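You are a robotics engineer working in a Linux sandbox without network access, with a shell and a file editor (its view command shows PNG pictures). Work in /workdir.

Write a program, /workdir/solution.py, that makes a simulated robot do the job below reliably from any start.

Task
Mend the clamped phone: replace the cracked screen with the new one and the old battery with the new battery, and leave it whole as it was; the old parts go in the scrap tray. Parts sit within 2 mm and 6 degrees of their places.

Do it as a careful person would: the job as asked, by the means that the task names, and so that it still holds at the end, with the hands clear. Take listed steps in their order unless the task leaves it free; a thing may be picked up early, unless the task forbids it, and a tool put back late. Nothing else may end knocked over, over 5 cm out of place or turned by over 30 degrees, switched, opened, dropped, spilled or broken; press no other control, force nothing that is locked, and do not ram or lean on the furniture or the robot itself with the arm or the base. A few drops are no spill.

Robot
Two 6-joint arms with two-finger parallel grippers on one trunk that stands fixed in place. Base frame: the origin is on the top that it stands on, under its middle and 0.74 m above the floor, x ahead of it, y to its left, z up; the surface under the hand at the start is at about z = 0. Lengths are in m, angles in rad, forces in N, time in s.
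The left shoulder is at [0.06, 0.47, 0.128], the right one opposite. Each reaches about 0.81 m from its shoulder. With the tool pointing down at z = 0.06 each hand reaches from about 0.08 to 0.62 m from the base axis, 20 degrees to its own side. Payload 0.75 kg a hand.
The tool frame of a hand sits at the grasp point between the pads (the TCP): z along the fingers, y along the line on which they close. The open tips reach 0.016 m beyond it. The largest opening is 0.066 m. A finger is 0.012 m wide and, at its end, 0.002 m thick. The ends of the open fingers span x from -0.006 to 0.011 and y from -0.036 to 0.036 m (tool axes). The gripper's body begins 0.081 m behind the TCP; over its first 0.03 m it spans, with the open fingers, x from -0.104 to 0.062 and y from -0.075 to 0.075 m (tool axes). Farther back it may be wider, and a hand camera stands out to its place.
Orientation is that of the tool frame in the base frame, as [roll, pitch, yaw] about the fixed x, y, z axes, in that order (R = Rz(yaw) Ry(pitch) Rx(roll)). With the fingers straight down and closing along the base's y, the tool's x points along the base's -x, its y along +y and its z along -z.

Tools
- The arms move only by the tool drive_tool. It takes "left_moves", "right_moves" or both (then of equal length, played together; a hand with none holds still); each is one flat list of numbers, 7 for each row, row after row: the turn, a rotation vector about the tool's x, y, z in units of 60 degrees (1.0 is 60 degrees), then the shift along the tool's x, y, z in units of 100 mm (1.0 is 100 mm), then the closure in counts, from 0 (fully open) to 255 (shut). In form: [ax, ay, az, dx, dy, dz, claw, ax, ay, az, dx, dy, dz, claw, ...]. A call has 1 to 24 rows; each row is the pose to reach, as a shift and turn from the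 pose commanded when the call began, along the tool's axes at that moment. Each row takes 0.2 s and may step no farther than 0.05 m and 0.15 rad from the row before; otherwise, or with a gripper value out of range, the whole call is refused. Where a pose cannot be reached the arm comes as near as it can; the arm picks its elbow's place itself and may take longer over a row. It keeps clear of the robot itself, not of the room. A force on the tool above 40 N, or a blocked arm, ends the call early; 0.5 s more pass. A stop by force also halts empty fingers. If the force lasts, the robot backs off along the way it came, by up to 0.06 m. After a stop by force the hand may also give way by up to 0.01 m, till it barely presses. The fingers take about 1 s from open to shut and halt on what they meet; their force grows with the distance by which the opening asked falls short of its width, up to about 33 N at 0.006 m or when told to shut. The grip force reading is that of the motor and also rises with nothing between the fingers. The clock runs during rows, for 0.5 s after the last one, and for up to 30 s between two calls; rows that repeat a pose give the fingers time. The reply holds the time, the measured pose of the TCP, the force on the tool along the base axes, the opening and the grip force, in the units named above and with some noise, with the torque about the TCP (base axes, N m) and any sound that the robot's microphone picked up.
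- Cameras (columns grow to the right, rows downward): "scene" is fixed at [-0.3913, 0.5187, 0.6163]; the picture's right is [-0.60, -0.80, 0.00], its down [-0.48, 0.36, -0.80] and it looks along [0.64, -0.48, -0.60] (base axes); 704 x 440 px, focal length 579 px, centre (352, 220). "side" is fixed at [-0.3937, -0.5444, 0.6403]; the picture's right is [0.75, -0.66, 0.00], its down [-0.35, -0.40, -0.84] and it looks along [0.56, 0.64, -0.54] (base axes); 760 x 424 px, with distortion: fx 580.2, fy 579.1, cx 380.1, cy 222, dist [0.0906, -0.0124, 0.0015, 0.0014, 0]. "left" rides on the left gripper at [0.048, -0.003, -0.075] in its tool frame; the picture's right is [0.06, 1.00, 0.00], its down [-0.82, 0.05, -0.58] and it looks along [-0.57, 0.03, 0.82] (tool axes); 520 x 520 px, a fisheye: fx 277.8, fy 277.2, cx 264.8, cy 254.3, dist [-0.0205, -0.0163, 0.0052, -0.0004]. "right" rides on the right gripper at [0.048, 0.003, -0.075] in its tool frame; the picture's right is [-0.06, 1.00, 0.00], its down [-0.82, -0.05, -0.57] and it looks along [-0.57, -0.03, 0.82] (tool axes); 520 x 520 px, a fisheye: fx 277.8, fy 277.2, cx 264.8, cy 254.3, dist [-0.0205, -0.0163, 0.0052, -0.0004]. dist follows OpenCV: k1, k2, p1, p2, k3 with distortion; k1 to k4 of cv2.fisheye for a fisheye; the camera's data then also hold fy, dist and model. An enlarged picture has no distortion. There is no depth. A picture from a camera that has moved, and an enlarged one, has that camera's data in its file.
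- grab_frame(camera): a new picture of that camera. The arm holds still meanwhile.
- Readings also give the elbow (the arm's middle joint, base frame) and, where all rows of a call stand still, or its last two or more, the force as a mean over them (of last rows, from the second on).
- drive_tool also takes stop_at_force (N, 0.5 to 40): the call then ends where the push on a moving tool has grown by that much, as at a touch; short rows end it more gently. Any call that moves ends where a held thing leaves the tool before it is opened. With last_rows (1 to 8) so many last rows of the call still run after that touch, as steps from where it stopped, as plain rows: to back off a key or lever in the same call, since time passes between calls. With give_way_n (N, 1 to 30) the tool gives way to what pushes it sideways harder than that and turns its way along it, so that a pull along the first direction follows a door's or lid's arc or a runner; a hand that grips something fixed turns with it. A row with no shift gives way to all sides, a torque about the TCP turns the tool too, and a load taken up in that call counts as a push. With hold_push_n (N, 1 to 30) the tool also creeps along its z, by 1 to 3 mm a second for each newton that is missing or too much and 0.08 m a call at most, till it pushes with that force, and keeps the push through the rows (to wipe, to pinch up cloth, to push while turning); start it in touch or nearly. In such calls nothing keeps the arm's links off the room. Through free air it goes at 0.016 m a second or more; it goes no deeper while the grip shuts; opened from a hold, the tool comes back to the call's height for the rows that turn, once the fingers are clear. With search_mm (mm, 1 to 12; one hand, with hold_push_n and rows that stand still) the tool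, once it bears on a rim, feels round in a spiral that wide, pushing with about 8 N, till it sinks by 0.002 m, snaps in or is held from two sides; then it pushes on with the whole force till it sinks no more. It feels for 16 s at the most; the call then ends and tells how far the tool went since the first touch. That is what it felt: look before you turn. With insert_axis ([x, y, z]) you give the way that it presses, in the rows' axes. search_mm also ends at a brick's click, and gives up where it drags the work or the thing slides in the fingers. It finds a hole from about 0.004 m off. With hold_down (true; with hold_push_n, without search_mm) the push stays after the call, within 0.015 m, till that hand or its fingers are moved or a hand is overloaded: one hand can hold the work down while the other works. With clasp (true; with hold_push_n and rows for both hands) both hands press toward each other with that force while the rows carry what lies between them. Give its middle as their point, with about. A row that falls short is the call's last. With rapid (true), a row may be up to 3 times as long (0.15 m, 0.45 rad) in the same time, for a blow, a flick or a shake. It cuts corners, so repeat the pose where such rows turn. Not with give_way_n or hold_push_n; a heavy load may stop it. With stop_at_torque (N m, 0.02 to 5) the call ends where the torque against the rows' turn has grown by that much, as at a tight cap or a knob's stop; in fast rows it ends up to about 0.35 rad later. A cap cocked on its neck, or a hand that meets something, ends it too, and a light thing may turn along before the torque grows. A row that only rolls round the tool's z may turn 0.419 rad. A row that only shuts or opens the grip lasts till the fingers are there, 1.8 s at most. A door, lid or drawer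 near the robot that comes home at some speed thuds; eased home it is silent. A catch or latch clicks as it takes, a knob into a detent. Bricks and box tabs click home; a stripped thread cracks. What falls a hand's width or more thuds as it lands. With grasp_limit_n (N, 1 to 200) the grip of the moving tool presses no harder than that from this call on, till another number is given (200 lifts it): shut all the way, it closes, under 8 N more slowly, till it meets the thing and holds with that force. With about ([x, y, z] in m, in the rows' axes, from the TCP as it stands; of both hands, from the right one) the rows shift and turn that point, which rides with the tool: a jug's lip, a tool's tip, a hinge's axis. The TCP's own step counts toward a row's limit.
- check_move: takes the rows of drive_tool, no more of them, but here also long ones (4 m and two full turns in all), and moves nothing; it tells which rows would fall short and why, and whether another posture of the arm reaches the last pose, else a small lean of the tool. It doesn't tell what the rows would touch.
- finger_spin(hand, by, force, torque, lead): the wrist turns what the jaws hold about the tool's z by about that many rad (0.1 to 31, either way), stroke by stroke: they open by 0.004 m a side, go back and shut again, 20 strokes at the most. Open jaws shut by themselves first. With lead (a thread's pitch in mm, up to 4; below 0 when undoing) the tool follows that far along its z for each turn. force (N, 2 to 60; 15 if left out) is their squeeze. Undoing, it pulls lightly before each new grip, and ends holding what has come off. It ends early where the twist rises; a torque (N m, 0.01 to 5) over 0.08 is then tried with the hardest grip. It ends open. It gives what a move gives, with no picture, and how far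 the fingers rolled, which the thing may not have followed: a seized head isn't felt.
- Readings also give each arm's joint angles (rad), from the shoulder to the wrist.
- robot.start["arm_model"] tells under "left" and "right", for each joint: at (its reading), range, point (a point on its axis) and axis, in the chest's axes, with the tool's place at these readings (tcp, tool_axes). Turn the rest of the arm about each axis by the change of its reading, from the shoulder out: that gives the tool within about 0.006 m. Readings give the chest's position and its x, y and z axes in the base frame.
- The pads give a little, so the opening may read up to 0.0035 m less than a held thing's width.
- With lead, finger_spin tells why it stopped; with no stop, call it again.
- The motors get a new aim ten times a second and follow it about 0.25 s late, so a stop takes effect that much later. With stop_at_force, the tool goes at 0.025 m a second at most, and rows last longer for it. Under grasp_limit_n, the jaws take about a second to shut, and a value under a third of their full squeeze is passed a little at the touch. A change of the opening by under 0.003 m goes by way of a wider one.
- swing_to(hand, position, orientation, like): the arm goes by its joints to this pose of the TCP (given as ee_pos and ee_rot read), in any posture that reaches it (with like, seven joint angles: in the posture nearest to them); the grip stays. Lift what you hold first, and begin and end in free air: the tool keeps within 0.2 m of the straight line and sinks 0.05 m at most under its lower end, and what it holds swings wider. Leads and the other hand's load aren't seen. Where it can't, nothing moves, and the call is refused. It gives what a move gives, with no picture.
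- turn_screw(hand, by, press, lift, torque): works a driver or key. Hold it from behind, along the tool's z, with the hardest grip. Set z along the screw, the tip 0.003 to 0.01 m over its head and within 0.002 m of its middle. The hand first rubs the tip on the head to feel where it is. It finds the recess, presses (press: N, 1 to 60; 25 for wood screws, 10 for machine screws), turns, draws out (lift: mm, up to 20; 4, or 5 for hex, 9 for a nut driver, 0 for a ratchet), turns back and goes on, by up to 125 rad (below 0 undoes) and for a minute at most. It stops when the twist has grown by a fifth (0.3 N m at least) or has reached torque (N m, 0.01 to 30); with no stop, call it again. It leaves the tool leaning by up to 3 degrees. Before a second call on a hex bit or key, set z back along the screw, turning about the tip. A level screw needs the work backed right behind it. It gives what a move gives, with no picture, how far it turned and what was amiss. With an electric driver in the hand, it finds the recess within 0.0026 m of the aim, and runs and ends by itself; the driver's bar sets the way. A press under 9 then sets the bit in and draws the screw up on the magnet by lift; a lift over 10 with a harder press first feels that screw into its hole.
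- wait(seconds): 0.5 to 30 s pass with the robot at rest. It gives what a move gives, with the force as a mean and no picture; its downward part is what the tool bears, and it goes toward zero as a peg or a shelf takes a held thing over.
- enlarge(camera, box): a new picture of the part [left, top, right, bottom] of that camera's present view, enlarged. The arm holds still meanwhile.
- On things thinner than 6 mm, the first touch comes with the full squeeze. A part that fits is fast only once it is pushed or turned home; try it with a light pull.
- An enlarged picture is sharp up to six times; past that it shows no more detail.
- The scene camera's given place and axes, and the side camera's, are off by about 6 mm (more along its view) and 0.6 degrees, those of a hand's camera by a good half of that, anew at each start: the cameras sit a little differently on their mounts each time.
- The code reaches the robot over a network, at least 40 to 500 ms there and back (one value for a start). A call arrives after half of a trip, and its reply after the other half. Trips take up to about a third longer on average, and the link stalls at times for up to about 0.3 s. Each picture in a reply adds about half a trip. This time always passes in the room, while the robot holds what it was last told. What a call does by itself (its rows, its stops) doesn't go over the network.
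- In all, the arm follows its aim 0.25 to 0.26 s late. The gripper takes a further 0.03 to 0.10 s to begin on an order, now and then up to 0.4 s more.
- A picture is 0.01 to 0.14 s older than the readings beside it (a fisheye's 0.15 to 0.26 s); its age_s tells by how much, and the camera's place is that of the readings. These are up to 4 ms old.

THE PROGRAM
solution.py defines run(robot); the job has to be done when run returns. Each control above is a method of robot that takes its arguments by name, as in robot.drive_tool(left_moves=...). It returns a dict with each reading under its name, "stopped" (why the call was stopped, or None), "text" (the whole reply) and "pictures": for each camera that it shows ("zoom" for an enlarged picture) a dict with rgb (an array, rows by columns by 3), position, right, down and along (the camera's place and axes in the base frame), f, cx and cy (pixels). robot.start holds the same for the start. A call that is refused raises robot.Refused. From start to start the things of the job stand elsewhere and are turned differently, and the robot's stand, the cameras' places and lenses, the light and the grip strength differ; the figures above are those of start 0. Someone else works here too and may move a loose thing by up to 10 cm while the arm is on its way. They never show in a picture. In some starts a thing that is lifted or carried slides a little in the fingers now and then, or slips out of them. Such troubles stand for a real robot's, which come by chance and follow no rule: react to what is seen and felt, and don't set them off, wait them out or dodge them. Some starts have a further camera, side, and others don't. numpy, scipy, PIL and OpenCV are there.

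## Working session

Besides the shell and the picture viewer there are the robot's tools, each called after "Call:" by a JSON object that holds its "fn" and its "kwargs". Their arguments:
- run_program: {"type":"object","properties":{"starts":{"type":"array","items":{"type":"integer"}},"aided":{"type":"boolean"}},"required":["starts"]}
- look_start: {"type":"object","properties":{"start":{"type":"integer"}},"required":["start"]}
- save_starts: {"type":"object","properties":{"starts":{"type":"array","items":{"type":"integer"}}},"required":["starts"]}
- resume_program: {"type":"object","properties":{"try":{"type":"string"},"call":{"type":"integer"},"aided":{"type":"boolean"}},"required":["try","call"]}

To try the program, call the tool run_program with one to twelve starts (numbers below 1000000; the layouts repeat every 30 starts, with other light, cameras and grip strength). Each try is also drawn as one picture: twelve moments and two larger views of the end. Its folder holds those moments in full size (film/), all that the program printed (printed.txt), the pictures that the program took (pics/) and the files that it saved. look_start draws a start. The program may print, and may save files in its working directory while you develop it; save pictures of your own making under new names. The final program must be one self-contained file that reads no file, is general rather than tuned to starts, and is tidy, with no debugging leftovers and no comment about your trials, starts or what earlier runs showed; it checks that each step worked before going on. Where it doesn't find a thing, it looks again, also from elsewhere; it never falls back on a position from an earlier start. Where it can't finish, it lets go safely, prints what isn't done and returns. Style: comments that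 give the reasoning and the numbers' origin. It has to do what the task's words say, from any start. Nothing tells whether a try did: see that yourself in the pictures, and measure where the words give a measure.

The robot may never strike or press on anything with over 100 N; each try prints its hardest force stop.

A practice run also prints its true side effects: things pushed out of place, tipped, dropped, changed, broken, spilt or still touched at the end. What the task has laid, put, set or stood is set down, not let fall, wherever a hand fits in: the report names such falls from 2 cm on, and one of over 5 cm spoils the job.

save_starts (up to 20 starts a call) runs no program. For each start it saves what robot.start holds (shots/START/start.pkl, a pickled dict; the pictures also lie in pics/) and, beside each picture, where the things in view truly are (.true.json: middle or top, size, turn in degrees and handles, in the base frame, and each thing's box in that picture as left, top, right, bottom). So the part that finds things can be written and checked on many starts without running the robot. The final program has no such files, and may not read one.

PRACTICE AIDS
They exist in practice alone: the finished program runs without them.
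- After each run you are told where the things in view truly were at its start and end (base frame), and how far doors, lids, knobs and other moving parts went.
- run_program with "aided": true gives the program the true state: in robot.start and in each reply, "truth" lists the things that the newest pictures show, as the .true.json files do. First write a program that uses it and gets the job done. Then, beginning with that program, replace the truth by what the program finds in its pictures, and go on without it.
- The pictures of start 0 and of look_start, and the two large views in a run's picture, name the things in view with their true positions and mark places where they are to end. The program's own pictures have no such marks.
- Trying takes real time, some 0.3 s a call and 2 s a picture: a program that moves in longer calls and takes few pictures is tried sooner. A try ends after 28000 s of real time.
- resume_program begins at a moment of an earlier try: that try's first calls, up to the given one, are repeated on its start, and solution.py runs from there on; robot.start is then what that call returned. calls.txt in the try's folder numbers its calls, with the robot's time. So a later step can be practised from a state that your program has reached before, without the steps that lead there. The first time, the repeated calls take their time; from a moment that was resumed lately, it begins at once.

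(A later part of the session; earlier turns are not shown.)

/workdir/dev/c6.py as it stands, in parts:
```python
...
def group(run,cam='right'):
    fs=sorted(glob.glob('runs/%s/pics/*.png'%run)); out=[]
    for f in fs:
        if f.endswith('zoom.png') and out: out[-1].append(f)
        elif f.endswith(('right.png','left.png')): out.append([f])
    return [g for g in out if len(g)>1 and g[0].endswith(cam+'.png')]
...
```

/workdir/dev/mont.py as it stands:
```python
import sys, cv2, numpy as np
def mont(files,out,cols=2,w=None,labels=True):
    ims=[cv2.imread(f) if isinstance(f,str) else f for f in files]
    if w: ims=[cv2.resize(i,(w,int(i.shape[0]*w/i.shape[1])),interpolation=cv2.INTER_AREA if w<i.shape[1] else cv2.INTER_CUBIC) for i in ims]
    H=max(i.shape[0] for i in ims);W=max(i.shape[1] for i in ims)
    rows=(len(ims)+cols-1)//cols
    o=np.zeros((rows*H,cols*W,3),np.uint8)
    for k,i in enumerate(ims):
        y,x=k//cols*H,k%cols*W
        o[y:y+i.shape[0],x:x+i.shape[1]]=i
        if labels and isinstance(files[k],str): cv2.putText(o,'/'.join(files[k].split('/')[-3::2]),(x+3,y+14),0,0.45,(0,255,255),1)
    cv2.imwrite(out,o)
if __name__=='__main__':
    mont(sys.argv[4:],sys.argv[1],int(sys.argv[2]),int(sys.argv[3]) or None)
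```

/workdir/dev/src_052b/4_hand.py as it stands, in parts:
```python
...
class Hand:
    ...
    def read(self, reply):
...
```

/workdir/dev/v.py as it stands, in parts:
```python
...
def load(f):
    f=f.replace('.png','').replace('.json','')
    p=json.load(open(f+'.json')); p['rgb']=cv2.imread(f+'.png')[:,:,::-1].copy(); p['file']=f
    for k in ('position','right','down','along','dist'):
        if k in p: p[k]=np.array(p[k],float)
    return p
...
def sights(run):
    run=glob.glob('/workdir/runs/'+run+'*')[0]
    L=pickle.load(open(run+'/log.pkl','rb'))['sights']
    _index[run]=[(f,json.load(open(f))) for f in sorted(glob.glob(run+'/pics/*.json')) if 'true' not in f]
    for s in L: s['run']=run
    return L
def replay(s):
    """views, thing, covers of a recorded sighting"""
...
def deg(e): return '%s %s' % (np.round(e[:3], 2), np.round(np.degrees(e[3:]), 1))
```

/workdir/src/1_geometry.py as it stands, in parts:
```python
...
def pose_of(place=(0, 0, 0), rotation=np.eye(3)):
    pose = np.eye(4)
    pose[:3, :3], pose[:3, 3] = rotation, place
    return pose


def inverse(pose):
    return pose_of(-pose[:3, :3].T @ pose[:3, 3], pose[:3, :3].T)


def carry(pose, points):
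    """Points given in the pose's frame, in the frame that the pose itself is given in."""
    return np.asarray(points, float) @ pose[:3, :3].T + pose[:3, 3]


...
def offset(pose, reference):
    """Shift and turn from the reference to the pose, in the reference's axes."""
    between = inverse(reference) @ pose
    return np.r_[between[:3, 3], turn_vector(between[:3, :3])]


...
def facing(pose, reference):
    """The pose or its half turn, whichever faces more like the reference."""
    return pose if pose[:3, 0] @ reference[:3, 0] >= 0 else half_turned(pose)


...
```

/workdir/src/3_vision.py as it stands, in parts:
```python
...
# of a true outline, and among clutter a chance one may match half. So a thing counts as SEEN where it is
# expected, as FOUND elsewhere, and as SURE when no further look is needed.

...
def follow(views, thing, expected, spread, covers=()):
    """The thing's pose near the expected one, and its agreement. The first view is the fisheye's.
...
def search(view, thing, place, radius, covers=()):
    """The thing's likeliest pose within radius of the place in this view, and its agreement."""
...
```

```bash
cd /workdir; cut -c1-200 runs/055_start70/dev.txt; ls runs/055_start70/*.jpg
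```

```text
[  0   0.0] ==== STEP 0 find the phone, the tray and the spares
[  4   3.1]   fingers right True [ 47.4   4.4 -85.4]
[  6   4.8]   fingers left True [ 47.7  -4.  -89.4]
[  7   8.7]   glide left [280. 340. 180.] j6 0.54 [ 0.83 -1.99 -0.41] [-0.1  0.1 -0.2]
[  8  10.9]   glide right [280. -90. 200.] j6 1.03 [0.6  1.74 0.7 ] [-0.2  0.  -0.2]
[ 10  12.1]    search clamp          0.89 (array([193.9,  15.6,  -0.5]), np.float64(1.2), np.float64(2.0)) None
[ 11  17.7]   glide right [ 280. -340.  180.] j6 0.52 [ 0.57 -0.58 -0.19] [-0.1 -0.1 -0. ]
[ 12  22.7]   glide left [224.  16. 110.] j6 1.22 [ 0.28  1.54 -0.41] [-0.3  0.1 -0.1]
[ 16  27.7]   glide left [194.  66. 140.] j6 1.24 [ 0.28 -1.17  0.62] [ 0.1 -0.2 -0. ]
[ 19  31.9]   glide left [248. -18. 140.] j6 1.20 [-0.52 -0.8   2.7 ] [ 0.1  0.1 -0.1]
[ 22  34.3]    search clamp          0.92 (array([188.4,   7.3,   0.4]), np.float64(178.7), np.float64(1.1)) None
[ 22  34.3]    JOINT  clamp          0.92 (array([188.6,   7.4,   0.3]), np.float64(178.7), np.float64(1.3)) [None, None, None]
[ 23  37.1]   glide left [258.  24. 130.] j6 1.15 [-1.45 -1.05  2.3 ] [ 0.2 -0.  -0.3]
[ 25  38.4]    search clamp          0.91 (array([188.4,   7.5,   1. ]), np.float64(178.5), np.float64(1.2)) None
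[ 26  41.5]   glide left [173.  -5. 130.] j6 1.33 [3.03 0.68 1.  ] [-0.1 -0.   0.1]
[ 31  46.4]    search clamp          0.82 (array([188.7,   5.7,  -0.1]), np.float64(178.2), np.float64(4.6)) None
[ 32  52.4]   glide left [280. 340. 180.] j6 0.60 [ 1.06 -0.68  0.91] [ 0.   0.2 -0. ]
[ 33  57.3]   glide right [213.  12. 130.] j6 1.25 [ 1.43 -0.06  0.09] [ 0.1  0.1 -0.1]
[ 36  59.8]    search clamp          0.92 (array([192.8,  17.1,  -1.8]), np.float64(1.2), np.float64(2.1)) None
[ 37  63.2]   glide right [280. -90. 200.] j6 0.95 [-1.55 -0.18 -0.3 ] [-0.1 -0.   0.2]
[ 39  64.4]    follow clamp          0.85 moved [6.15 7.66 2.33] [-0.1 -0.1  0.1] 
[ 39  64.4]    search scrap tray     0.90 (array([ 191.2, -231.8,   18.7]), np.float64(175.5), np.float64(1.5)) [0.218, -0.235, 0.012]
[ 40  69.0]   glide right [ 280. -340.  180.] j6 0.43 [-1.3   0.37  0.65] [-0.1 -0.3  0.3]
[ 41  71.9]   glide left [300. 210. 200.] j6 0.89 [-0.94  1.75  0.11] [-0.  -0.1 -0.2]
[ 43  73.1]    search new battery    0.99 (array([276.6, 226.6,  25. ]), np.float64(-7.4), np.float64(0.6)) [0.292, 0.239, 0.014]
[ 44  75.9]   glide left [300. 210. 200.] j6 0.89 [-0.48  0.5  -0.09] [-0.2  0.1 -0. ]
[ 46  77.1]    search new screen     0.00 None [0.18, 0.138, 0.01]
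[ 47  81.2]   glide left [190. 190. 200.] j6 1.20 [ 0.87  0.76 -1.35] [ 0.1 -0.   0.3]
[ 49  82.5]    follow clamp          0.60 moved [-9.66 -6.51  4.16] [0.1 0.1 0.3] 
[ 49  82.5]    search new screen     0.93 (array([167.6, 143. ,  18.1]), np.float64(115.1), np.float64(1.7)) [0.18, 0.138, 0.01]
[ 49  82.5]    errors [array([ -4., -42.,  68.,  29.,  -2.,  95.]), array([ -72.,   49.,  -66.,   52.,   75., -122.])] shortfall [[[0.0, 0.0, 0.0, 0.0, 0.0, 0.0], [0.0, 0.0, 0.0, 0.0, 0.0, 0.0]], [[0.
[ 49  82.5] ==== STEP 1 scrap the cracked screen
[ 49  82.5]  grasp cracked screen right square at [0. 0.] width 59.6 rise 0.0 depth 4.2
[ 50  86.7]   glide left [280. 340. 180.] j6 0.65 [ 0.83 -0.35 -0.35] [ 0.   0.  -0.1]
[ 51  90.1]   glide right [ 234. -166.  117.] j6 0.44 [ 2.64  0.27 -0.68] [-0.1  0.   0.1]
[ 52  93.2]   glide right [ 236. -168.  117.] j6 -0.27 [0.86 0.3  0.2 ] [-0.1  0.2  0.2]
[ 53  96.6]   glide right [185.  12.  54.] j6 -0.27 [-0.02  2.66  0.57] [-0.2  0.1 -0.2]
[ 54  97.7]   open right 65.6 -> 66.0 0.1
[ 58 100.2]    follow clamp          0.36 moved [-3.69 -0.24  0.07] [ 0.2  0.1 -0.4] 
[ 58 100.2]  grasp cracked screen right square at [0. 0.] width 59.6 rise 0.0 depth 4.2
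[ 59 103.5]   glide right [185.  12.  37.] j6 -0.27 [ 0.34  0.15 -0.14] [-0.1  0.  -0.1]
[ 62 105.9]    follow clamp          0.34 moved [-3.24 -0.07  0.22] [ 0.1  0.1 -0.4] 
[ 63 108.2]   settle right 1 [-0.68  0.1  -0.23] [-0.1 -0.  -0. ]
[ 65 109.4]    follow clamp          0.43 moved [-3.42 -0.24  0.18] [-0.   0.1 -0.4] 
[ 67 113.4]   touch right 2 [-0.27 -0.06 -0.3 ] [-0.   0.2 -0.1]
[ 69 114.6]    follow clamp          0.40 moved [-3.15 -0.    0.47] [ 0.   0.1 -0.4] 
[ 70 116.4]   open right 0 -> 58.6 31.1
[ 71 119.3] HEARD pop
[ 71 119.3]   glide right [182.  12.  45.] j6 -0.27 [2.11 0.86 1.26] [-0.2  0.4 -0. ]
[ 77 125.5]    follow clamp          0.08 moved [1.07 0.39 0.65] [-0.2 -0.   0.4] 
[ 77 125.5]    follow cracked screen 0.50 moved [ 0.03 -1.5   0.76] [ 0.5 -0.1 -0.7] in clamp [-3.24 -3.04 49.69] [ 0.2  0.1 -0.5]
[ 77 125.5] !!!! TROUBLE the cracked screen is not where it was
[ 79 128.7]   glide right [182.  12.  42.] j6 -0.27 [1.99 0.56 0.18] [-0.1  0.2  0. ]
[ 80 130.6]   glide right [182.  12.  27.] j6 -0.27 [-0.65 -0.06  0.89] [ 0.   0.1 -0. ]
[ 81 131.9]   open right 65.6 -> 66.0 0.1
[ 82 134.1]   glide right [182.  13.  50.] j6 -0.27 [0.96 0.61 0.05] [-0.1  0.1  0. ]
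[ 83 135.2]   open right 66.0 -> 66.0 0.1
[ 85 137.3]   open left 66.0 -> 66.0 0.1
[ 85 137.3] ==== STEP 1 scrap the cracked screen
[ 86 140.8]   glide right [ 230. -164.  115.] j6 -0.27 [ 0.69 -0.22 -0.01] [ 0.2 -0.1  0.1]
[ 87 143.9]   glide right [ 228. -162.  115.] j6 0.42 [-0.53  0.    1.16] [-0.2 -0.  -0. ]
[ 88 147.3]   glide right [ 280. -340.  180.] j6 0.43 [1.23 0.25 1.09] [-0.1  0.2  0. ]
[ 89 152.5]   glide left [162. -17. 110.] j6 1.47 [-0.18  2.7  -0.87] [-0.2  0.2  0.1]
[ 91 153.7]    follow clamp          0.22 moved [ 0.91  5.12 -4.99] [-0.6  0.1 -0.1] 
[ 92 156.3]   glide left [212.  13. 110.] j6 1.36 [-2.15  1.62 -0.13] [ 0.1  0.1 -0.1]
[ 94 157.6]    follow clamp          0.20 moved [3.76 5.49 3.73] [0.3 0.1 0. ] 
[ 95 160.2]   glide left [182.  63. 140.] j6 1.39 [-0.64  0.21  0.71] [ 0.2  0.1 -0.2]
[ 97 161.4]    follow clamp          0.67 moved [10.31  4.13 -4.92] [1.2 0.6 0.7] 
[ 97 161.4]    search cracked screen 0.48 (array([164.6, 115.2,  28.1]), np.float64(118.3), np.float64(10.6)) [0.193, 0.01, 0.028]
[ 97 161.4]    search cracked screen 0.99 (array([208.6,  14.6,  23.6]), np.float64(175.9), np.float64(3.4)) [0.193, 0.01, 0.028]
[ 97 161.4]    search cracked screen 0.79 (array([299. ,  64.3,  29.3]), np.float64(174.3), np.float64(2.5)) [0.193, 0.01, 0.028]
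[ 97 161.4]    search cracked screen 0.91 (array([207. ,  18.9,  26.3]), np.float64(-3.2), np.float64(6.4)) [0.193, 0.01, 0.028]
[ 97 161.4]    search cracked screen 0.92 (array([207.1,  19.2,  26.4]), np.float64(176.2), np.float64(6.3)) [0.193, 0.01, 0.028]
[ 97 161.4]    search cracked screen 0.92 (array([207.1,  19. ,  26.4]), np.float64(176.6), np.float64(6.4)) [0.193, 0.01, 0.028]
[ 97 161.4]    search cracked screen 0.30 (array([157.5, -79.6,  26.4]), np.float64(171.5), np.float64(6.9)) [0.193, 0.01, 0.028]
[ 97 161.4]    search cracked screen 0.22 (array([255.7, 130.2,  22. ]), np.float64(64.8), np.float64(10.7)) [0.193, 0.01, 0.028]
[ 97 161.4]    search cracked screen 0.66 (array([181. ,  12.7,  31.1]), np.float64(175.7), np.float64(2.2)) [0.193, 0.01, 0.028]
[ 97 161.4]    JOINT  cracked screen 0.63 (array([207. ,  18.7,  28.5]), np.float64(176.8), np.float64(9.3)) [[0.193, 0.01, 0.028], -90.0, 0]
[ 97 161.4]  grasp cracked screen right square at [0. 0.] width 59.6 rise 0.0 depth 4.2
[ 98 178.0]   glide left [280. 340. 180.] j6 0.63 [-0.08 -0.25  0.58] [ 0.1  0.3 -0.1]
[ 99 181.4]   glide right [ 243. -163.  116.] j6 0.43 [ 0.54 -0.3  -1.01] [-0.1  0.1  0.1]
[100 184.8]   glide right [ 246. -165.  116.] j6 -0.43 [-0.36  0.29  0.21] [ 0.  -0.2  0. ]
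[101 188.2]   glide right [207.  19.  54.] j6 -0.43 [-0.56  1.93  0.1 ] [ 0.   0.3 -0.3]
[102 189.3]   open right 65.6 -> 66.0 0.0
[105 190.5]    follow clamp          0.80 moved [-4.55 -7.28  0.49] [-0.8  0.1 -0.6] 
[105 190.5]    follow cracked screen 0.42 moved [9.07 8.14 2.1 ] [ 1.2 -1.  -2. ] in clamp [13.16 -0.08 31.79] [ 15.9  -0.4 178.4]
[105 190.5]    search cracked screen 0.86 (array([184.9,  10.7,  31.9]), np.float64(175.7), np.float64(1.0)) [0.193, 0.01, 0.028]
[105 190.5]    follow cracked screen 0.85 moved [0.04 0.22 0.04] [-0.   0.3  0. ] in clamp [ 0.11 -1.52 31.95] [   2.1    0.2 -180. ]
[105 190.5]  grasp cracked screen right square at [0. 0.] width 59.6 rise 0.0 depth 4.2
[106 195.8]   glide right [185.  11.  57.] j6 -0.24 [ 0.51  2.46 -0.67] [-0.2 -0.2 -0.1]
[107 197.0]   open right 65.6 -> 66.0 0.1
[110 198.2]    follow clamp          0.55 moved [ 0.42  0.01 -0.41] [0.6 0.2 0.2] 
[110 198.2]    follow cracked screen 0.90 moved [-1.03  3.46 -1.22] [-0.8 -1.8  0.2] in clamp [ 1.17 -4.97 30.75] [  -0.8    1.5 -179.8]
[110 198.2]  grasp cracked screen right square at [0. 0.] width 59.6 rise 0.0 depth 4.2
[111 202.1]   glide right [186.   7.  39.] j6 -0.27 [-0.39 -0.09 -1.09] [-0.  -0.1  0.1]
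[113 203.3]    follow clamp          0.93 moved [ 1.18 -4.78  0.08] [0.8 0.3 0.1] 
[113 203.3]    follow cracked screen 0.85 moved [ 0.47 -4.97  0.22] [ 0.2 -0.2 -0.4] in clamp [ 0.69 -0.01 31.05] [  1.1  -1.2 179.8]
[115 207.6]   settle right 2 [-0.45  0.57 -0.45] [-0.1 -0.1  0. ]
[118 210.1]    follow clamp          0.93 moved [-0.07 -0.1   0.14] [-0.  0.  0.] 
[118 210.1]    follow cracked screen 0.84 moved [ 0.02 -0.09 -0.15] [ 0.5 -0.1  0.1] in clamp [ 0.67  0.09 30.9 ] [  1.2  -0.4 179.9]
[120 214.0]   touch right 2 [0.04 0.91 0.46] [-0.2 -0.   0.2]
[122 215.3]    follow clamp          0.92 moved [ 0.2  -0.   -0.14] [ 0. -0. -0.] 
[122 215.3]    follow cracked screen 0.75 moved [ 0.08  0.04 -0.19] [0.1 0.2 0.1] in clamp [ 0.58  0.05 30.7 ] [  0.9  -0.3 180. ]
[123 217.7]   open right 0 -> 59.0 30.8
[124 220.7]   glide right [185.  12.  45.] j6 -0.27 [ 1.81 -0.16  0.8 ] [-0.1  0.3 -0.1]
[128 224.3]    follow clamp          1.00 moved [-0.07 -0.12 -0.04] [0. 0. 0.] 
[128 224.3]    follow cracked screen 0.79 moved [-0.15  0.05  0.12] [-0.1  0.2  0.2] in clamp [ 0.33 -1.55 49.06] [   0.2   -0.4 -179.9]
[128 224.3]    hold [-0.14  0.    4.16] [0.  0.6 0.2]
[129 229.2]   glide right [ 165. -285.   46.] j6 -0.53 [-1.32 -0.42  0.93] [-0.   0.1 -0.2]
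[131 230.5]    follow scrap tray     0.54 moved [1.49 2.27 6.94] [-1.3  0.3 -0.2] in clamp [  23.3  -244.7    25.74] [ -0.    0.3 179.6]
[131 230.5]    search scrap tray     1.00 (array([ 216.2, -236.1,   25. ]), np.float64(175.6), np.float64(0.4)) [0.218, -0.235, 0.012]
[131 230.5]    follow scrap tray     1.00 moved [ 0.08 -0.05  0.05] [ 0.   0.  -0.1] in clamp [  49.96 -244.97   25.03] [  0.2  -0.6 179.9]
[132 233.3]   glide right [ 195. -234.   42.] j6 -0.55 [ 0.22 -0.19  0.79] [-0.  -0.1  0.1]
[134 234.5]    follow cracked screen 0.91 moved [-0.08  0.08  0.1 ] [-0.1 -0.4  0. ] in clamp [  29.28 -245.12   45.51] [  0.8  -1.  179.7]
[134 234.5]    hold [-0.23  0.08  4.26] [-0.1  0.2  0.3]
[135 237.4]   glide right [ 195. -234.   12.] j6 -0.54 [ 0.12 -0.73  0.09] [-0. -0. -0.]
[136 239.1]   touch right 1 [-1.   -0.21 -1.28] [ 0.2 -0.3 -0.4]
[137 240.5]   open right 65.6 -> 65.8 0.1
[138 243.2]   glide right [ 195. -233.   50.] j6 -0.54 [-1.35  0.03  0.55] [-0.  -0.2 -0.1]
[141 244.5]    follow cracked screen 0.89 moved [ 0.83 -0.45  0.08] [ 0.3 -0.6  0. ] in clamp [  28.31 -243.41   11.14] [  -0.8    0.5 -179.7]
[141 244.5]    errors [array([  0.,   6., -15.,  20.,  35.,  93.]), array([ -46.,   21.,  -38.,   50.,   53., -107.])] shortfall [[[0.0, -0.1, 0.5, -0.4, 0.0, 0.0], [-0.1, 0.2, 0.0, -0.2, -0.2, -0.3]]
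[141 244.5] ==== STEP 2 look inside the phone
[142 248.0]   glide right [ 236. -286.  115.] j6 -0.54 [-1.29  1.47  0.49] [ 0.1 -0.1 -0.3]
[143 251.6]   glide right [ 234. -283.  115.] j6 0.43 [0.72 0.35 0.14] [-0.   0.  -0.2]
[144 254.2]   glide right [ 280. -340.  180.] j6 0.43 [0.05 0.2  2.3 ] [0.2 0.3 0. ]
[145 259.0]   glide left [220.  12.  70.] j6 1.33 [-0.99  0.12  0.99] [-0.1  0.1  0.1]
[148 261.4]    follow clamp          0.37 moved [1.88 5.08 2.14] [0.1 0.5 0.6] 
[148 261.4] !!!! TROUBLE the phone's inside doesn't show which end is which
[150 264.1]   open right 66.0 -> 65.8 0.0
[152 266.2]   open left 66.0 -> 66.0 0.0
[152 266.2] ==== STEP 2 look inside the phone
[153 267.9]   glide left [220.  12.  70.] j6 1.33 [-1.01 -0.1  -1.01] [0.2 0.  0. ]
[155 269.1]    follow clamp          0.37 moved [1.81 4.67 2.29] [0.2 0.5 0.6] 
[155 269.1] !!!! TROUBLE the phone's inside doesn't show which end is which
[157 271.8]   open right 66.0 -> 65.8 0.0
[159 274.0]   open left 66.0 -> 66.0 0.1
[159 274.0] ==== STEP 2 look inside the phone
[160 275.8]   glide left [220.  12.  70.] j6 1.33 [-0.19 -0.19 -0.52] [ 0.1  0.1 -0. ]
[162 277.0]    follow clamp          0.37 moved [2.05 4.81 2.17] [0.1 0.5 0.7] 
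[162 277.0] !!!! TROUBLE the phone's inside doesn't show which end is which
[164 279.7]   open right 66.0 -> 65.8 0.2
[166 281.9]   open left 66.0 -> 66.0 0.0
[167 286.7]   glide left [280. 340. 180.] j6 0.64 [-0.24 -1.19  0.55] [ 0.   0.1 -0.4]
[167 286.7] END cpu 27
runs/055_start70/o0010_clamp.jpg
runs/055_start70/o0022_clamp.jpg
runs/055_start70/o0025_clamp.jpg
runs/055_start70/o0031_clamp.jpg
runs/055_start70/o0036_clamp.jpg
runs/055_start70/o0039_clamp.jpg
runs/055_start70/o0039_scrap_tray.jpg
runs/055_start70/o0043_new_battery.jpg
runs/055_start70/o0046_new_screen.jpg
runs/055_start70/o0049_clamp.jpg
runs/055_start70/o0049_new_screen.jpg
runs/055_start70/o0058_clamp.jpg
runs/055_start70/o0062_clamp.jpg
runs/055_start70/o0065_clamp.jpg
runs/055_start70/o0069_clamp.jpg
runs/055_start70/o0077_clamp.jpg
runs/055_start70/o0077_cracked_screen.jpg
runs/055_start70/o0091_clamp.jpg
runs/055_start70/o0094_clamp.jpg
runs/055_start70/o0097_clamp.jpg
runs/055_start70/o0097_cracked_screen.jpg
runs/055_start70/o0105_clamp.jpg
runs/055_start70/o0105_cracked_screen.jpg
runs/055_start70/o0110_clamp.jpg
runs/055_start70/o0110_cracked_screen.jpg
runs/055_start70/o0113_clamp.jpg
runs/055_start70/o0113_cracked_screen.jpg
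runs/055_start70/o0118_clamp.jpg
runs/055_start70/o0118_cracked_screen.jpg
runs/055_start70/o0122_clamp.jpg
runs/055_start70/o0122_cracked_screen.jpg
runs/055_start70/o0128_clamp.jpg
runs/055_start70/o0128_cracked_screen.jpg
runs/055_start70/o0131_scrap_tray.jpg
runs/055_start70/o0134_cracked_screen.jpg
runs/055_start70/o0141_cracked_screen.jpg
runs/055_start70/o0148_clamp.jpg
runs/055_start70/o0155_clamp.jpg
runs/055_start70/o0162_clamp.jpg
```

```bash
cd /workdir; cat > dev/h1.py <<'E'
exec(open('dev/v.py').read())
rows=[]
for d in sorted(glob.glob('runs/049*')+glob.glob('runs/05[0125]*')):
    L=pickle.load(open(d+'/log.pkl','rb'))['sights']
    S=[s for s in L if s['name']=='clamp' and s['kind']=='search' and s['args'][1]==60]
    a,b,c=S[:3]
    P=[facing(s['pose'],np.eye(4)) for s in (a,b)]; read=[s['poses'][0][:3,3] for s in (a,b)]
    def head(P):
        seen=[carry(inverse(p),r) for p,r in zip(P,read)]
        an=[np.arctan2(*(l-f)[1::-1]) for f,l in (read,seen)]
        return np.degrees((an[0]-an[1]+np.pi)%(2*np.pi)-np.pi)
    R=P[int(b['score']>a['score'])][:3,:3]; Rm=Rotation.from_matrix([p[:3,:3] for p in P]).mean().as_matrix()
    rows.append((head(P),head([pose_of(p[:3,3],R) for p in P]),head([pose_of(p[:3,3],Rm) for p in P])))
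    print(d[5:],'%.2f %.2f %.2f'%(a['score'],b['score'],c['score']),'diff',deg(offset(*P)),'heading %.1f %.1f %.1f'%rows[-1])
print(np.sqrt(np.mean(np.square(rows),axis=0)),np.abs(rows).max(axis=0))
E
python3 dev/h1.py
```

```text
049_start34 1.00 0.81 0.92 diff [ 2.   -8.72  7.04] [-0.9 -0.4 -0.1] heading 0.8 -1.7 -1.6
049_start35 0.99 0.81 0.98 diff [-1.35  2.07 -7.83] [ 1.   0.4 -0. ] heading -1.1 1.7 1.7
049_start37 0.96 1.00 0.98 diff [ 1.03  0.81 -1.79] [ 0.3 -0.3 -0. ] heading -0.1 0.4 0.3
049_start38 0.89 0.73 0.93 diff [ 1.09 -3.45  3.58] [-0.2  0.4  0.1] heading -1.2 -1.0 -1.1
049_start40 0.91 0.76 0.91 diff [0.29 1.83 2.7 ] [-0.2  0.   0.1] heading -0.1 -0.5 -0.5
049_start41 0.91 0.91 1.00 diff [-1.12  2.33  5.76] [-0.3 -1.  -0. ] heading -0.3 -1.8 -1.8
049_start43 0.98 0.98 1.00 diff [-1.24  3.32 -3.01] [ 0.6  0.4 -0.1] heading -1.0 0.9 0.9
049_start44 0.89 0.81 0.89 diff [-4.38  6.04 -2.7 ] [ 0.3 -0.   0.1] heading -0.2 0.5 0.4
049_start46 0.99 1.00 1.00 diff [ 4.01 -1.55  3.23] [-0.  -0.4 -0.1] heading -0.4 -0.9 -1.0
049_start55 0.74 1.00 1.00 diff [ 3.24 -1.76  2.76] [-0.2 -0.3 -0.3] heading -1.3 -1.9 -2.1
049_start57 0.89 0.72 0.89 diff [-1.01 -0.09  2.16] [-0.3 -0.2 -0. ] heading 0.2 -0.6 -0.6
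049_start59 1.00 0.96 0.98 diff [-0.93  3.39 -6.32] [ 0.9 -0.  -0.1] heading -0.7 1.5 1.5
050_start31 0.95 1.00 1.00 diff [ 1.95  1.18 -2.56] [ 0.6 -0.2 -0. ] heading -0.7 0.4 0.4
050_start32 0.99 0.81 1.00 diff [-0.15  2.02  1.64] [-0.2  0.  -0.1] heading 0.1 -0.3 -0.3
050_start33 0.98 0.81 0.99 diff [ 0.79 -3.75  6.84] [-0.8 -0.3 -0.1] heading 0.4 -1.7 -1.6
050_start36 0.97 0.82 1.00 diff [ 1.62 -2.25 -0.16] [ 0.1 -0.1 -0.1] heading -0.0 0.1 0.1
050_start39 0.97 1.00 1.00 diff [ 1.39  0.14 -0.04] [-0.   0.8 -0. ] heading -0.9 -0.3 -0.3
050_start42 0.97 0.96 0.99 diff [ 3.42 -5.28  5.43] [-0.4 -0.9 -0.1] heading 0.1 -1.4 -1.4
050_start45 0.98 0.80 0.99 diff [-2.21  3.64 -2.88] [ 0.2  0.  -0.1] heading 0.2 0.6 0.7
050_start47 1.00 0.98 1.00 diff [-0.63 -3.09 -1.22] [0.  0.6 0. ] heading -0.4 0.2 0.2
050_start48 0.97 0.96 1.00 diff [ 0.15  1.92 -1.7 ] [ 0.6  0.6 -0.1] heading -1.7 0.2 0.2
051_start49 0.99 0.98 1.00 diff [-0.38  3.58 -4.83] [ 0.9  1.  -0. ] heading -1.9 1.3 1.3
051_start50 1.00 0.80 1.00 diff [ 1.34 -5.73  2.23] [-0.4  0.4 -0. ] heading -0.4 -0.6 -0.6
051_start51 0.98 0.98 1.00 diff [-0.64  2.42 -6.86] [ 0.8  0.5 -0.1] heading -0.9 1.5 1.5
051_start52 0.92 0.96 1.00 diff [-1.59  0.5   3.65] [ 0.1 -0.  -0.1] heading -0.8 -0.6 -0.6
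051_start53 0.98 0.93 1.00 diff [-0.25 -2.63  1.14] [-0.   0.4 -0. ] heading -0.5 -0.1 -0.1
051_start54 0.92 0.93 0.92 diff [ 3.9  -3.82  4.41] [-0.2 -1.1 -0.1] heading 0.2 -1.3 -1.4
051_start56 1.00 0.97 1.00 diff [-1.98  1.67 -1.25] [-0.  -0.2 -0. ] heading 0.7 0.4 0.4
051_start58 0.97 0.86 0.99 diff [0.67 2.58 1.77] [ 0.3  0.  -0.1] heading -1.1 -0.4 -0.3
051_start60 0.95 1.00 1.00 diff [-1.96  1.81  0.79] [-0.1 -0.1 -0.1] heading 0.4 -0.0 -0.1
052_start61 0.96 1.00 0.99 diff [ 2.04  0.93 -2.42] [ 0.3  0.1 -0.1] heading -0.4 0.4 0.3
052_start62 1.00 0.84 1.00 diff [-0.05  1.9   1.62] [-0.2  0.2 -0.1] heading 0.2 -0.2 -0.2
052_start63 0.89 0.80 0.99 diff [ 0.54 -4.03  7.61] [-0.7 -0.7 -0.1] heading 0.5 -1.8 -1.7
052_start64 0.99 0.99 0.98 diff [ 2.49 -9.49  6.92] [-0.9 -0.1  0.1] heading 0.0 -1.8 -1.8
052_start65 1.00 0.80 0.97 diff [-1.84  2.41 -8.14] [ 1.   0.5 -0. ] heading -0.9 1.8 1.8
052_start66 0.96 0.84 1.00 diff [ 1.72 -2.03 -0.37] [ 0.2 -0.  -0. ] heading -0.2 0.1 0.1
052_start67 0.98 1.00 0.99 diff [ 1.22  0.39 -1.43] [ 0.2 -0.2  0. ] heading -0.0 0.1 0.2
052_start68 0.91 0.77 0.92 diff [ 0.5  -3.43  3.35] [-0.4 -0.1 -0. ] heading -0.2 -1.1 -1.1
055_start70 0.91 0.82 0.92 diff [-0.28  1.73  1.17] [1.2 4.5 0.4] heading -7.7 -0.4 -0.7
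[1.42 1.03 1.04] [7.7  1.89 2.07]
```

```bash
cd /workdir; cat > dev/h2.py <<'E'
exec(open('dev/v.py').read())
import re,collections
# clamp follow scores by step, and whether a part was followed in the same look
n=collections.Counter(); low=[]
for d in sorted(glob.glob('runs/049*')+glob.glob('runs/05[01]*')):
    step=None; lines=open(d+'/dev.txt').read().split('\n'); last=''
    for i,l in enumerate(lines):
        m=re.search(r'STEP (\d+)',l)
        if m: step=int(m.group(1))
        if 'glide' in l or 'touch' in l or 'settle' in l: last=l[12:60]
        m=re.search(r'follow clamp +([\d.]+)',l)
        if m:
            n[step]+=1
            if float(m.group(1))<0.7: low.append((step,float(m.group(1)),d[5:],l[:5],last,lines[i+1][12:45]))
print(n)
for x in sorted(low): print(*x)
E
python3 dev/h2.py | cut -c1-150 | head -150
```

```text
Counter({4: 213, 3: 209, 9: 184, 1: 182, 5: 171, 6: 149, 7: 143, 8: 131, 0: 55, 2: 30})
1 0.0 049_start59 [ 61    glide right [294. -45.  46.] j6 -0.47 [-1.35 -    follow cracked screen 0.96 mov
1 0.0 050_start33 [ 69    glide right [290.  17.  46.] j6 -0.39 [-1.18 -    follow cracked screen 0.96 mov
1 0.0 050_start39 [ 65    glide right [189.   6.  45.] j6 -0.32 [-0.53      follow cracked screen 0.90 mov
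1 0.0 050_start42 [ 65    glide right [185.   8.  45.] j6 -0.20 [-0.14 -    follow cracked screen 0.92 mov
1 0.53 049_start40 [135    glide right [183. -80.  50.] j6 -0.24 [ 0.97      follow cracked screen 0.56 mov
1 0.6 049_start40 [ 90    glide right [280. -90. 200.] j6 1.03 [ 0.45  2    search cracked screen 0.25 (ar
1 0.6 049_start40 [118    glide right [ 162. -110.  110.] j6 1.27 [0.12    glide right [212. -80. 110.] j6
1 0.65 049_start40 [123    glide right [212. -80. 110.] j6 1.17 [-0.59 -0   glide right [182. -30. 140.] j6
1 0.69 049_start40 [ 83    glide right [ 191. -105.  140.] j6 1.20 [ 0.53   glide right [ 251. -205.  140.]
1 0.69 051_start50 [ 50    glide right [292.  47.  37.] j6 -0.43 [-1.23     settle right 1 [-0.52  0.15 -0.
7 0.59 049_start35 [291    glide right [202. -41.  42.] j6 -0.27 [-0.28 -    follow bracket        0.99 mov
7 0.6 049_start35 [312    glide right [202. -38.  46.] j6 -0.27 [-0.23      follow bracket        0.98 mov
9 0.0 049_start34 [607    glide left [290.  68.  42.] j6 -0.49 [0.61 0.2    follow new screen     1.00 mov
9 0.0 049_start34 [610    settle left 1 [-0.01  0.39  2.  ] [0.2 0.2 0.1    follow new screen     1.00 mov
9 0.0 049_start34 [615    settle left 3 [ 0.34  0.09 -0.18] [ 0.  -0.       follow new screen     1.00 mov
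9 0.0 049_start37 [486    settle left 3 [ 0.85 -0.16  1.67] [-0.1  0.2      follow new screen     0.97 mov
9 0.0 049_start37 [493    settle left 5 [-0.02  0.05  0.38] [-0.2 -0.  -    follow new screen     1.00 mov
9 0.0 049_start38 [606    settle left 1 [ 0.3  -0.65  0.88] [0.1 0.3 0.1     follow new screen     0.94 mo
9 0.0 049_start38 [609     settle left 1 [-0.31  0.11 -0.5 ] [-0.1 -0.2      follow new screen     0.94 mo
9 0.0 049_start40 [549    settle left 10 [-0.2  -0.24 -0.52] [ 0.2 -0.      follow new screen     0.94 mov
9 0.0 049_start41 [478    glide left [187.  63.  42.] j6 -0.42 [2.3  1.3    follow new screen     1.00 mov
9 0.0 049_start41 [481    settle left 1 [-0.28 -0.12  0.16] [-0.  -0.1      follow new screen     1.00 mov
9 0.0 049_start41 [493    settle left 10 [-0.66  0.34 -0.24] [-0.1 -0.1     follow new screen     1.00 mov
9 0.0 049_start41 [497    settle left 1 [ 0.33 -0.35 -0.14] [ 0.1  0.2 -    follow new screen     1.00 mov
9 0.0 049_start43 [415    glide left [293.  58.  43.] j6 -0.51 [-0.28  0    follow new screen     0.98 mov
9 0.0 049_start43 [418    settle left 1 [ 0.91 -0.72  1.05] [ 0.2  0.1 -    follow new screen     0.93 mov
9 0.0 049_start43 [424    settle left 4 [-0.1  -0.2   0.34] [ 0.1 -0.1 -    follow new screen     0.97 mov
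9 0.0 049_start55 [416    glide left [294.  14.  42.] j6 -0.48 [1.34 1.2    follow new screen     1.00 mov
9 0.0 049_start55 [419    settle left 1 [-0.78 -0.38 -0.2 ] [ 0.  -0.2      follow new screen     1.00 mov
9 0.0 049_start55 [428    settle left 7 [-0.4  -0.19  0.23] [ 0.  -0.  -    follow new screen     0.99 mov
9 0.0 050_start32 [455    settle left 1 [-0.13 -0.3   0.1 ] [-0.  -0.1 -    follow new screen     0.99 mov
9 0.0 050_start33 [425    settle left 2 [0.56 0.09 1.  ] [-0.   0.2  0.     follow new screen     0.99 mov
9 0.0 050_start33 [433    settle left 4 [ 0.38  0.   -0.21] [ 0.   0.1 -    follow new screen     0.97 mov
9 0.0 050_start33 [436    settle left 1 [0.04 0.07 0.91] [ 0.1 -0.1 -0.2    follow new screen     1.00 mov
9 0.0 050_start36 [526    settle left 10 [-0.31 -0.17 -0.12] [ 0.  -0.      follow new screen     0.99 mov
9 0.0 050_start39 [474    settle left 3 [-0.14 -0.23 -0.53] [-0.1 -0.1      follow new screen     0.97 mov
9 0.0 050_start45 [472    settle left 8 [ 0.19 -0.14 -0.53] [-0.  -0.1      follow new screen     1.00 mov
9 0.0 050_start47 [504    glide left [196.  65.  42.] j6 -0.28 [-0.72  0    follow new screen     1.00 mov
9 0.0 050_start47 [508    settle left 2 [-1.26 -0.46  1.  ] [ 0.1  0.  -    follow new screen     0.98 mov
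9 0.0 050_start47 [521    settle left 6 [ 0.2  -0.3  -0.28] [-0.2  0.2 -    follow new screen     0.99 mov
9 0.0 050_start48 [443    glide left [291.  57.  43.] j6 -0.51 [0.97 1.2    follow new screen     1.00 mov
9 0.0 050_start48 [447    settle left 2 [-0.04  0.68  0.9 ] [-0.1 -0.1 -    follow new screen     1.00 mov
9 0.0 050_start48 [454    settle left 3 [-0.1   0.24  0.28] [-0.   0.  -    follow new screen     0.96 mov
9 0.0 051_start49 [483    glide left [244.  55.  42.] j6 -0.40 [2.16 0.8    follow new screen     1.00 mov
9 0.0 051_start49 [488    settle left 2 [ 1.38 -0.18  0.55] [ 0.2  0.1 -    follow new screen     1.00 mov
9 0.0 051_start49 [498    settle left 7 [ 0.25 -0.16 -0.11] [0.  0.1 0.1    follow new screen     0.97 mov
9 0.0 051_start50 [605    settle left 1 [-0.74  0.43 -0.4 ] [0.1 0.  0.1    follow new screen     0.97 mov
9 0.0 051_start50 [609    settle left 2 [-0.46 -0.21 -0.42] [ 0.2 -0.  -    follow new screen     0.99 mov
9 0.0 051_start51 [417    settle right 2 [ 0.16 -0.23  0.22] [ 0.   0.      follow new screen     0.94 mov
9 0.0 051_start52 [445    settle left 6 [-0.45 -0.02  0.1 ] [-0.1 -0.2      follow new screen     0.92 mov
9 0.0 051_start53 [434    glide left [243.  63.  42.] j6 -0.40 [0.05 1.1    follow new screen     1.00 mov
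9 0.0 051_start53 [438    settle left 2 [-0.41  0.8  -1.06] [-0.1 -0.3      follow new screen     1.00 mov
9 0.0 051_start53 [443    settle left 3 [-0.06 -0.03 -0.37] [ 0.  -0.1      follow new screen     1.00 mov
9 0.0 051_start54 [450    glide left [235.   6.  42.] j6 -0.36 [0.56 1.4    follow new screen     1.00 mov
9 0.0 051_start54 [453    settle left 1 [ 0.51 -0.53  0.7 ] [ 0.1  0.  -    follow new screen     0.99 mov
9 0.0 051_start54 [461    settle left 6 [ 0.02 -0.14 -0.07] [ 0.1 -0.1 -    follow new screen     1.00 mov
9 0.54 049_start38 [557    glide left [272. -11. 110.] j6 1.18 [3.1  0.41    search new screen     0.99 (ar
9 0.56 049_start59 [440    glide left [294. -39.  42.] j6 -0.42 [2.81 1.5    follow new screen     1.00 mov
9 0.64 049_start38 [564    glide left [276.  16.  55.] j6 -0.40 [ 0.61 -1    follow new screen     0.98 mov
9 0.65 049_start38 [547    glide left [292.  69. 140.] j6 1.06 [-0.22 -1.   glide left [324.  18. 140.] j6 
```

```bash
cd /workdir; cat > dev/h3.py <<'E'
exec(open('dev/v.py').read())
L=[s for s in sights('055_start70') if s['name']=='clamp' and s['kind']=='follow']
for s in L:
    if s['score']>0.9: continue
    views,t,cov=replay(s); print(s['call'],'%.2f'%s['score'],deg(offset(s['pose'],s['expected'])))
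    for sp in ((4,0.03),(6,0.05),(8,0.08)):
        t0=time.time(); p,sc=follow(views,t,s['expected'],sp,cov); print('     ',sp,'%.2f'%sc,deg(offset(p,s['expected'])),'%.1fs'%(time.time()-t0))
    p,sc=search(views[0],t,s['expected'][:3,3],40,cov); print('      search %.2f'%sc,None if p is None else deg(offset(facing(p,s['expected']),s['expected'])))
E
python3 dev/h3.py; python3 dev/mont.py /tmp/a.png 3 520 runs/055_start70/o00{25,31,49}_clamp.jpg
python3 - <<'E'
import pickle,glob,numpy as np
np.set_printoptions(precision=3,suppress=True,linewidth=170)
R=[]
for f in glob.glob('/workdir/shots/*/start.pkl'):
    S=pickle.load(open(f,'rb')); R.append([int(f.split('/')[-2])]+[*S['right_ee_pos'],S['right_joint angles'][3],*S['left_ee_pos'],S['left_joint angles'][3],S['right_ee_rot'][2],S['left_ee_rot'][2]])
print(np.array(sorted(R)))
E
```

```text
39 0.85 [6.15 7.66 2.33] [-0.1 -0.1  0.1]
      (4, 0.03) 0.85 [6.22 7.64 2.47] [-0.2 -0.2  0.1] 0.1s
      (6, 0.05) 0.85 [6.23 7.64 2.51] [-0.2 -0.3  0.1] 0.1s
      (8, 0.08) 0.85 [6.24 7.63 2.53] [-0.2 -0.4  0.1] 0.1s
      search 0.88 [6.25 7.65 2.47] [-0.2 -0.3  0.1]
49 0.60 [-9.66 -6.51  4.16] [0.1 0.1 0.3]
      (4, 0.03) 0.59 [-10.04  -6.17   4.97] [0.3 0.5 0.6] 0.1s
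      (6, 0.05) 0.89 [-23.76  -5.34   6.93] [1.  4.7 0.7] 0.1s
      (8, 0.08) 0.89 [-23.8   -5.21   7.18] [1.1 4.9 0.7] 0.1s
      search 0.87 [-23.79  -5.33   7.03] [1.  4.8 0.7]
58 0.36 [-3.69 -0.24  0.07] [ 0.2  0.1 -0.4]
      (4, 0.03) 0.36 [-3.68 -0.32  0.1 ] [ 0.2  0.1 -0.4] 0.3s
      (6, 0.05) 0.34 [-3.55 -0.17  0.57] [ 0.5  0.  -0.5] 0.3s
      (8, 0.08) 0.34 [-3.51 -0.24  0.64] [ 0.6  0.2 -0.5] 0.3s
      search 0.11 [-8.24 41.38  0.65] [ 0.6  0.3 14.4]
62 0.34 [-3.24 -0.07  0.22] [ 0.1  0.1 -0.4]
      (4, 0.03) 0.40 [-1.14  0.   -3.79] [ 0.7  0.1 -0.7] 0.1s
      (6, 0.05) 0.40 [-1.18  0.09 -3.92] [ 0.7  0.1 -0.6] 0.1s
      (8, 0.08) 0.34 [-3.25 -0.32  0.22] [ 0.1  0.1 -0.4] 0.1s
      search 0.09 [-9.12 40.56 -1.42] [ 0.7  0.4 13.4]
65 0.43 [-3.42 -0.24  0.18] [-0.   0.1 -0.4]
      (4, 0.03) 0.43 [-1.55  0.01 -3.06] [ 0.7  0.1 -0.6] 0.1s
      (6, 0.05) 0.43 [-1.54  0.01 -3.03] [ 0.7  0.1 -0.6] 0.1s
      (8, 0.08) 0.43 [-1.52  0.01 -2.99] [ 0.8  0.1 -0.6] 0.1s
      search 0.45 [-16.43  34.46   0.78] [ 0.4 -2.3 27.6]
69 0.40 [-3.15 -0.    0.47] [ 0.   0.1 -0.4]
      (4, 0.03) 0.41 [-3.14 -0.    0.48] [ 0.1  0.1 -0.4] 0.1s
      (6, 0.05) 0.41 [-3.12 -0.    0.55] [ 0.1  0.1 -0.4] 0.1s
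      (8, 0.08) 0.40 [-3.1  -0.    0.57] [ 0.1  0.2 -0.4] 0.1s
      search 0.32 [-1.91 41.05  2.22] [-1.1 -0.1 34.1]
77 0.08 [1.07 0.39 0.65] [-0.2 -0.   0.4]
      (4, 0.03) 0.13 [1.62 0.12 2.5 ] [-0.6 -0.1  0.4] 0.1s
      (6, 0.05) 0.14 [0.99 2.28 3.03] [-1.  -0.   0.5] 0.1s
      (8, 0.08) 0.11 [1.65 2.38 2.94] [-1.  -0.1  0.1] 0.1s
      search 0.30 [-21.68  33.76   0.51] [ 0.1 -0.2 22.5]
91 0.22 [ 0.91  5.12 -4.99] [-0.6  0.1 -0.1]
      (4, 0.03) 0.63 [18.77  5.24 -6.3 ] [0.6 0.5 0.2] 0.1s
      (6, 0.05) 0.90 [22.17  5.09 -7.95] [2.  4.3 0.5] 0.1s
      (8, 0.08) 0.90 [22.17  5.08 -7.99] [2.  4.4 0.5] 0.1s
      search 0.13 [-32.05  27.37  -0.42] [-0.3  1.7 88.1]
94 0.20 [3.76 5.49 3.73] [0.3 0.1 0. ]
      (4, 0.03) 0.36 [10.04  9.08 -3.82] [1.2 2.3 1.2] 0.2s
      (6, 0.05) 0.77 [18.6   9.14 -4.33] [1.5 4.1 0.8] 0.2s
      (8, 0.08) 0.77 [18.59  9.14 -4.33] [1.5 4.2 0.8] 0.2s
      search 0.77 [18.6   9.15 -4.35] [1.5 4.2 0.8]
97 0.67 [10.31  4.13 -4.92] [1.2 0.6 0.7]
      (4, 0.03) 0.80 [10.06  4.28 -5.41] [1.6 3.5 0.9] 0.2s
      (6, 0.05) 0.97 [10.02  4.28 -5.34] [1.7 4.  0.9] 0.2s
      (8, 0.08) 0.97 [10.01  4.28 -5.32] [1.7 4.1 0.9] 0.2s
      search 0.96 [10.05  4.27 -5.45] [1.6 4.  0.8]
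105 0.80 [-4.55 -7.28  0.49] [-0.8  0.1 -0.6]
      (4, 0.03) 0.82 [-4.61 -8.57  1.34] [-0.3  0.6 -0.6] 0.3s
      (6, 0.05) 0.82 [-4.61 -8.71  1.43] [-0.3  0.7 -0.6] 0.3s
      (8, 0.08) 0.82 [-4.61 -8.75  1.46] [-0.3  0.7 -0.6] 0.3s
      search 0.16 [-12.53  39.33   1.74] [ 1.1 -0.3 22.8]
110 0.55 [ 0.42  0.01 -0.41] [0.6 0.2 0.2]
      (4, 0.03) 0.90 [ 0.49 -4.84 -0.23] [1.1 0.8 0.2] 0.3s
      (6, 0.05) 0.90 [ 0.49 -4.84 -0.23] [1.1 0.8 0.2] 0.3s
      (8, 0.08) 0.90 [ 0.49 -4.84 -0.23] [1.1 0.8 0.2] 0.3s
      search 0.92 [ 0.51 -4.53 -0.33] [0.9 0.9 0.2]
148 0.37 [1.88 5.08 2.14] [0.1 0.5 0.6]
      (4, 0.03) 0.96 [11.63  5.31  1.93] [0.2 3.5 0.4] 0.2s
      (6, 0.05) 0.96 [11.64  5.32  1.94] [0.2 3.6 0.4] 0.2s
      (8, 0.08) 0.96 [11.64  5.32  1.94] [0.2 3.6 0.4] 0.2s
      search 0.95 [11.64  5.32  1.94] [0.1 3.6 0.4]
155 0.37 [1.81 4.67 2.29] [0.2 0.5 0.6]
      (4, 0.03) 0.95 [11.63  4.94  2.07] [0.1 3.5 0.5] 0.2s
      (6, 0.05) 0.95 [11.64  4.94  2.08] [0.1 3.7 0.5] 0.2s
      (8, 0.08) 0.95 [11.64  4.94  2.09] [0.1 3.7 0.5] 0.2s
      search 0.95 [11.64  4.95  2.08] [0.1 3.7 0.5]
162 0.37 [2.05 4.81 2.17] [0.1 0.5 0.7]
      (4, 0.03) 0.95 [11.79  5.02  1.96] [0.2 3.4 0.4] 0.2s
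      (6, 0.05) 0.95 [11.79  5.03  1.97] [0.2 3.6 0.4] 0.2s
      (8, 0.08) 0.95 [11.8   5.03  1.97] [0.2 3.6 0.4] 0.2s
      search 0.95 [11.8   5.03  1.96] [0.2 3.6 0.4]
[[ 0.     0.337 -0.099  0.214  1.077  0.347  0.234  0.252  1.422 -3.131  3.14 ]
 [ 1.     0.348 -0.046  0.214  0.641  0.28   0.217  0.317  1.299 -3.133  3.138]
 [ 2.     0.362 -0.208  0.216  1.419  0.334  0.112  0.215  1.152 -3.136  3.134]
 [ 3.     0.32  -0.147  0.216  1.349  0.32   0.15   0.246  1.25  -3.136  3.138]
 [ 4.     0.285 -0.033  0.214  0.86   0.279  0.219  0.3    1.386 -3.136  3.138]
 [ 5.     0.357 -0.216  0.216  1.456  0.33   0.126  0.215  1.232 -3.138  3.136]
 [ 6.     0.286 -0.016  0.214  0.703  0.342  0.308  0.279  1.504 -3.131  3.142]
 [ 7.     0.345 -0.065  0.214  0.824  0.312  0.166  0.258  1.286 -3.134  3.136]
 [ 8.     0.338 -0.098  0.243  0.941  0.297  0.194  0.301  1.248 -3.135  3.14 ]
 [ 9.     0.347 -0.058  0.214  0.763  0.331  0.255  0.217  1.644 -3.133  3.138]
 [10.     0.274 -0.091  0.276  0.976  0.384  0.273  0.216  1.51  -3.133  3.138]
 [11.     0.286  0.009  0.214  0.276  0.353  0.447  0.287  1.583 -3.131 -3.141]
 [12.     0.346 -0.063  0.214  0.81   0.358  0.214  0.216  1.45  -3.133  3.136]
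 [13.     0.286 -0.009  0.214  0.623  0.407  0.286  0.216  1.45  -3.133  3.138]
 [14.     0.306 -0.177  0.285  1.236  0.329  0.129  0.216  1.246 -3.135  3.137]
 [15.     0.318 -0.152  0.216  1.374  0.314  0.162  0.267  1.23  -3.135  3.136]
 [16.     0.343 -0.075  0.214  0.909  0.283  0.213  0.285  1.422 -3.131  3.136]
 [17.     0.395 -0.47   0.202  1.733  0.324  0.316  0.274  1.593 -3.136  3.141]
 [18.     0.285 -0.043  0.257  0.684  0.328  0.26   0.242  1.585 -3.133  3.14 ]
 [19.     0.348 -0.046  0.214  0.642  0.337  0.378  0.304  1.518 -3.133  3.14 ]
 [20.     0.342 -0.079  0.215  0.935  0.339  0.245  0.249  1.489 -3.133  3.138]
 [21.     0.312 -0.163  0.217  1.431  0.311  0.169  0.281  1.211 -3.137  3.136]
 [22.     0.313 -0.163  0.216  1.428  0.338  0.098  0.215  1.066 -3.136  3.134]
 [23.     0.285 -0.038  0.26   0.613  0.429  0.36   0.216  1.487 -3.133  3.14 ]
 [24.     0.274 -0.089  0.258  1.056  0.325  0.139  0.215  1.304 -3.135  3.136]
 [25.     0.279 -0.072  0.256  0.949  0.314  0.164  0.243  1.337 -3.135  3.138]
 [26.     0.32  -0.147  0.246  1.236  0.32   0.149  0.215  1.354 -3.135  3.135]
 [27.     0.347 -0.056  0.214  0.742  0.342  0.241  0.216  1.576 -3.133  3.138]
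 [28.     0.317 -0.154  0.216  1.388  0.326  0.135  0.215  1.281  3.14   3.134]
 [29.     0.311 -0.167  0.288  1.164  0.331  0.122  0.215  1.211 -3.137  3.138]
 [30.     0.333 -0.112  0.215  1.155  0.283  0.213  0.295  1.379 -3.133  3.14 ]
 [31.     0.284 -0.038  0.245  0.731  0.279  0.218  0.307  1.353 -3.133  3.14 ]
 [32.     0.327 -0.131  0.215  1.262  0.322  0.143  0.216  1.326 -3.135  3.136]
 [33.     0.326 -0.135  0.264  1.08   0.325  0.139  0.216  1.3   -3.138  3.138]
 [70.     0.329 -0.126  0.215  1.23   0.304  0.181  0.278  1.283 -3.135  3.138]
 [79.     0.35  -0.026  0.212  0.201  0.332  0.356  0.287  1.58  -3.133  3.14 ]]
```

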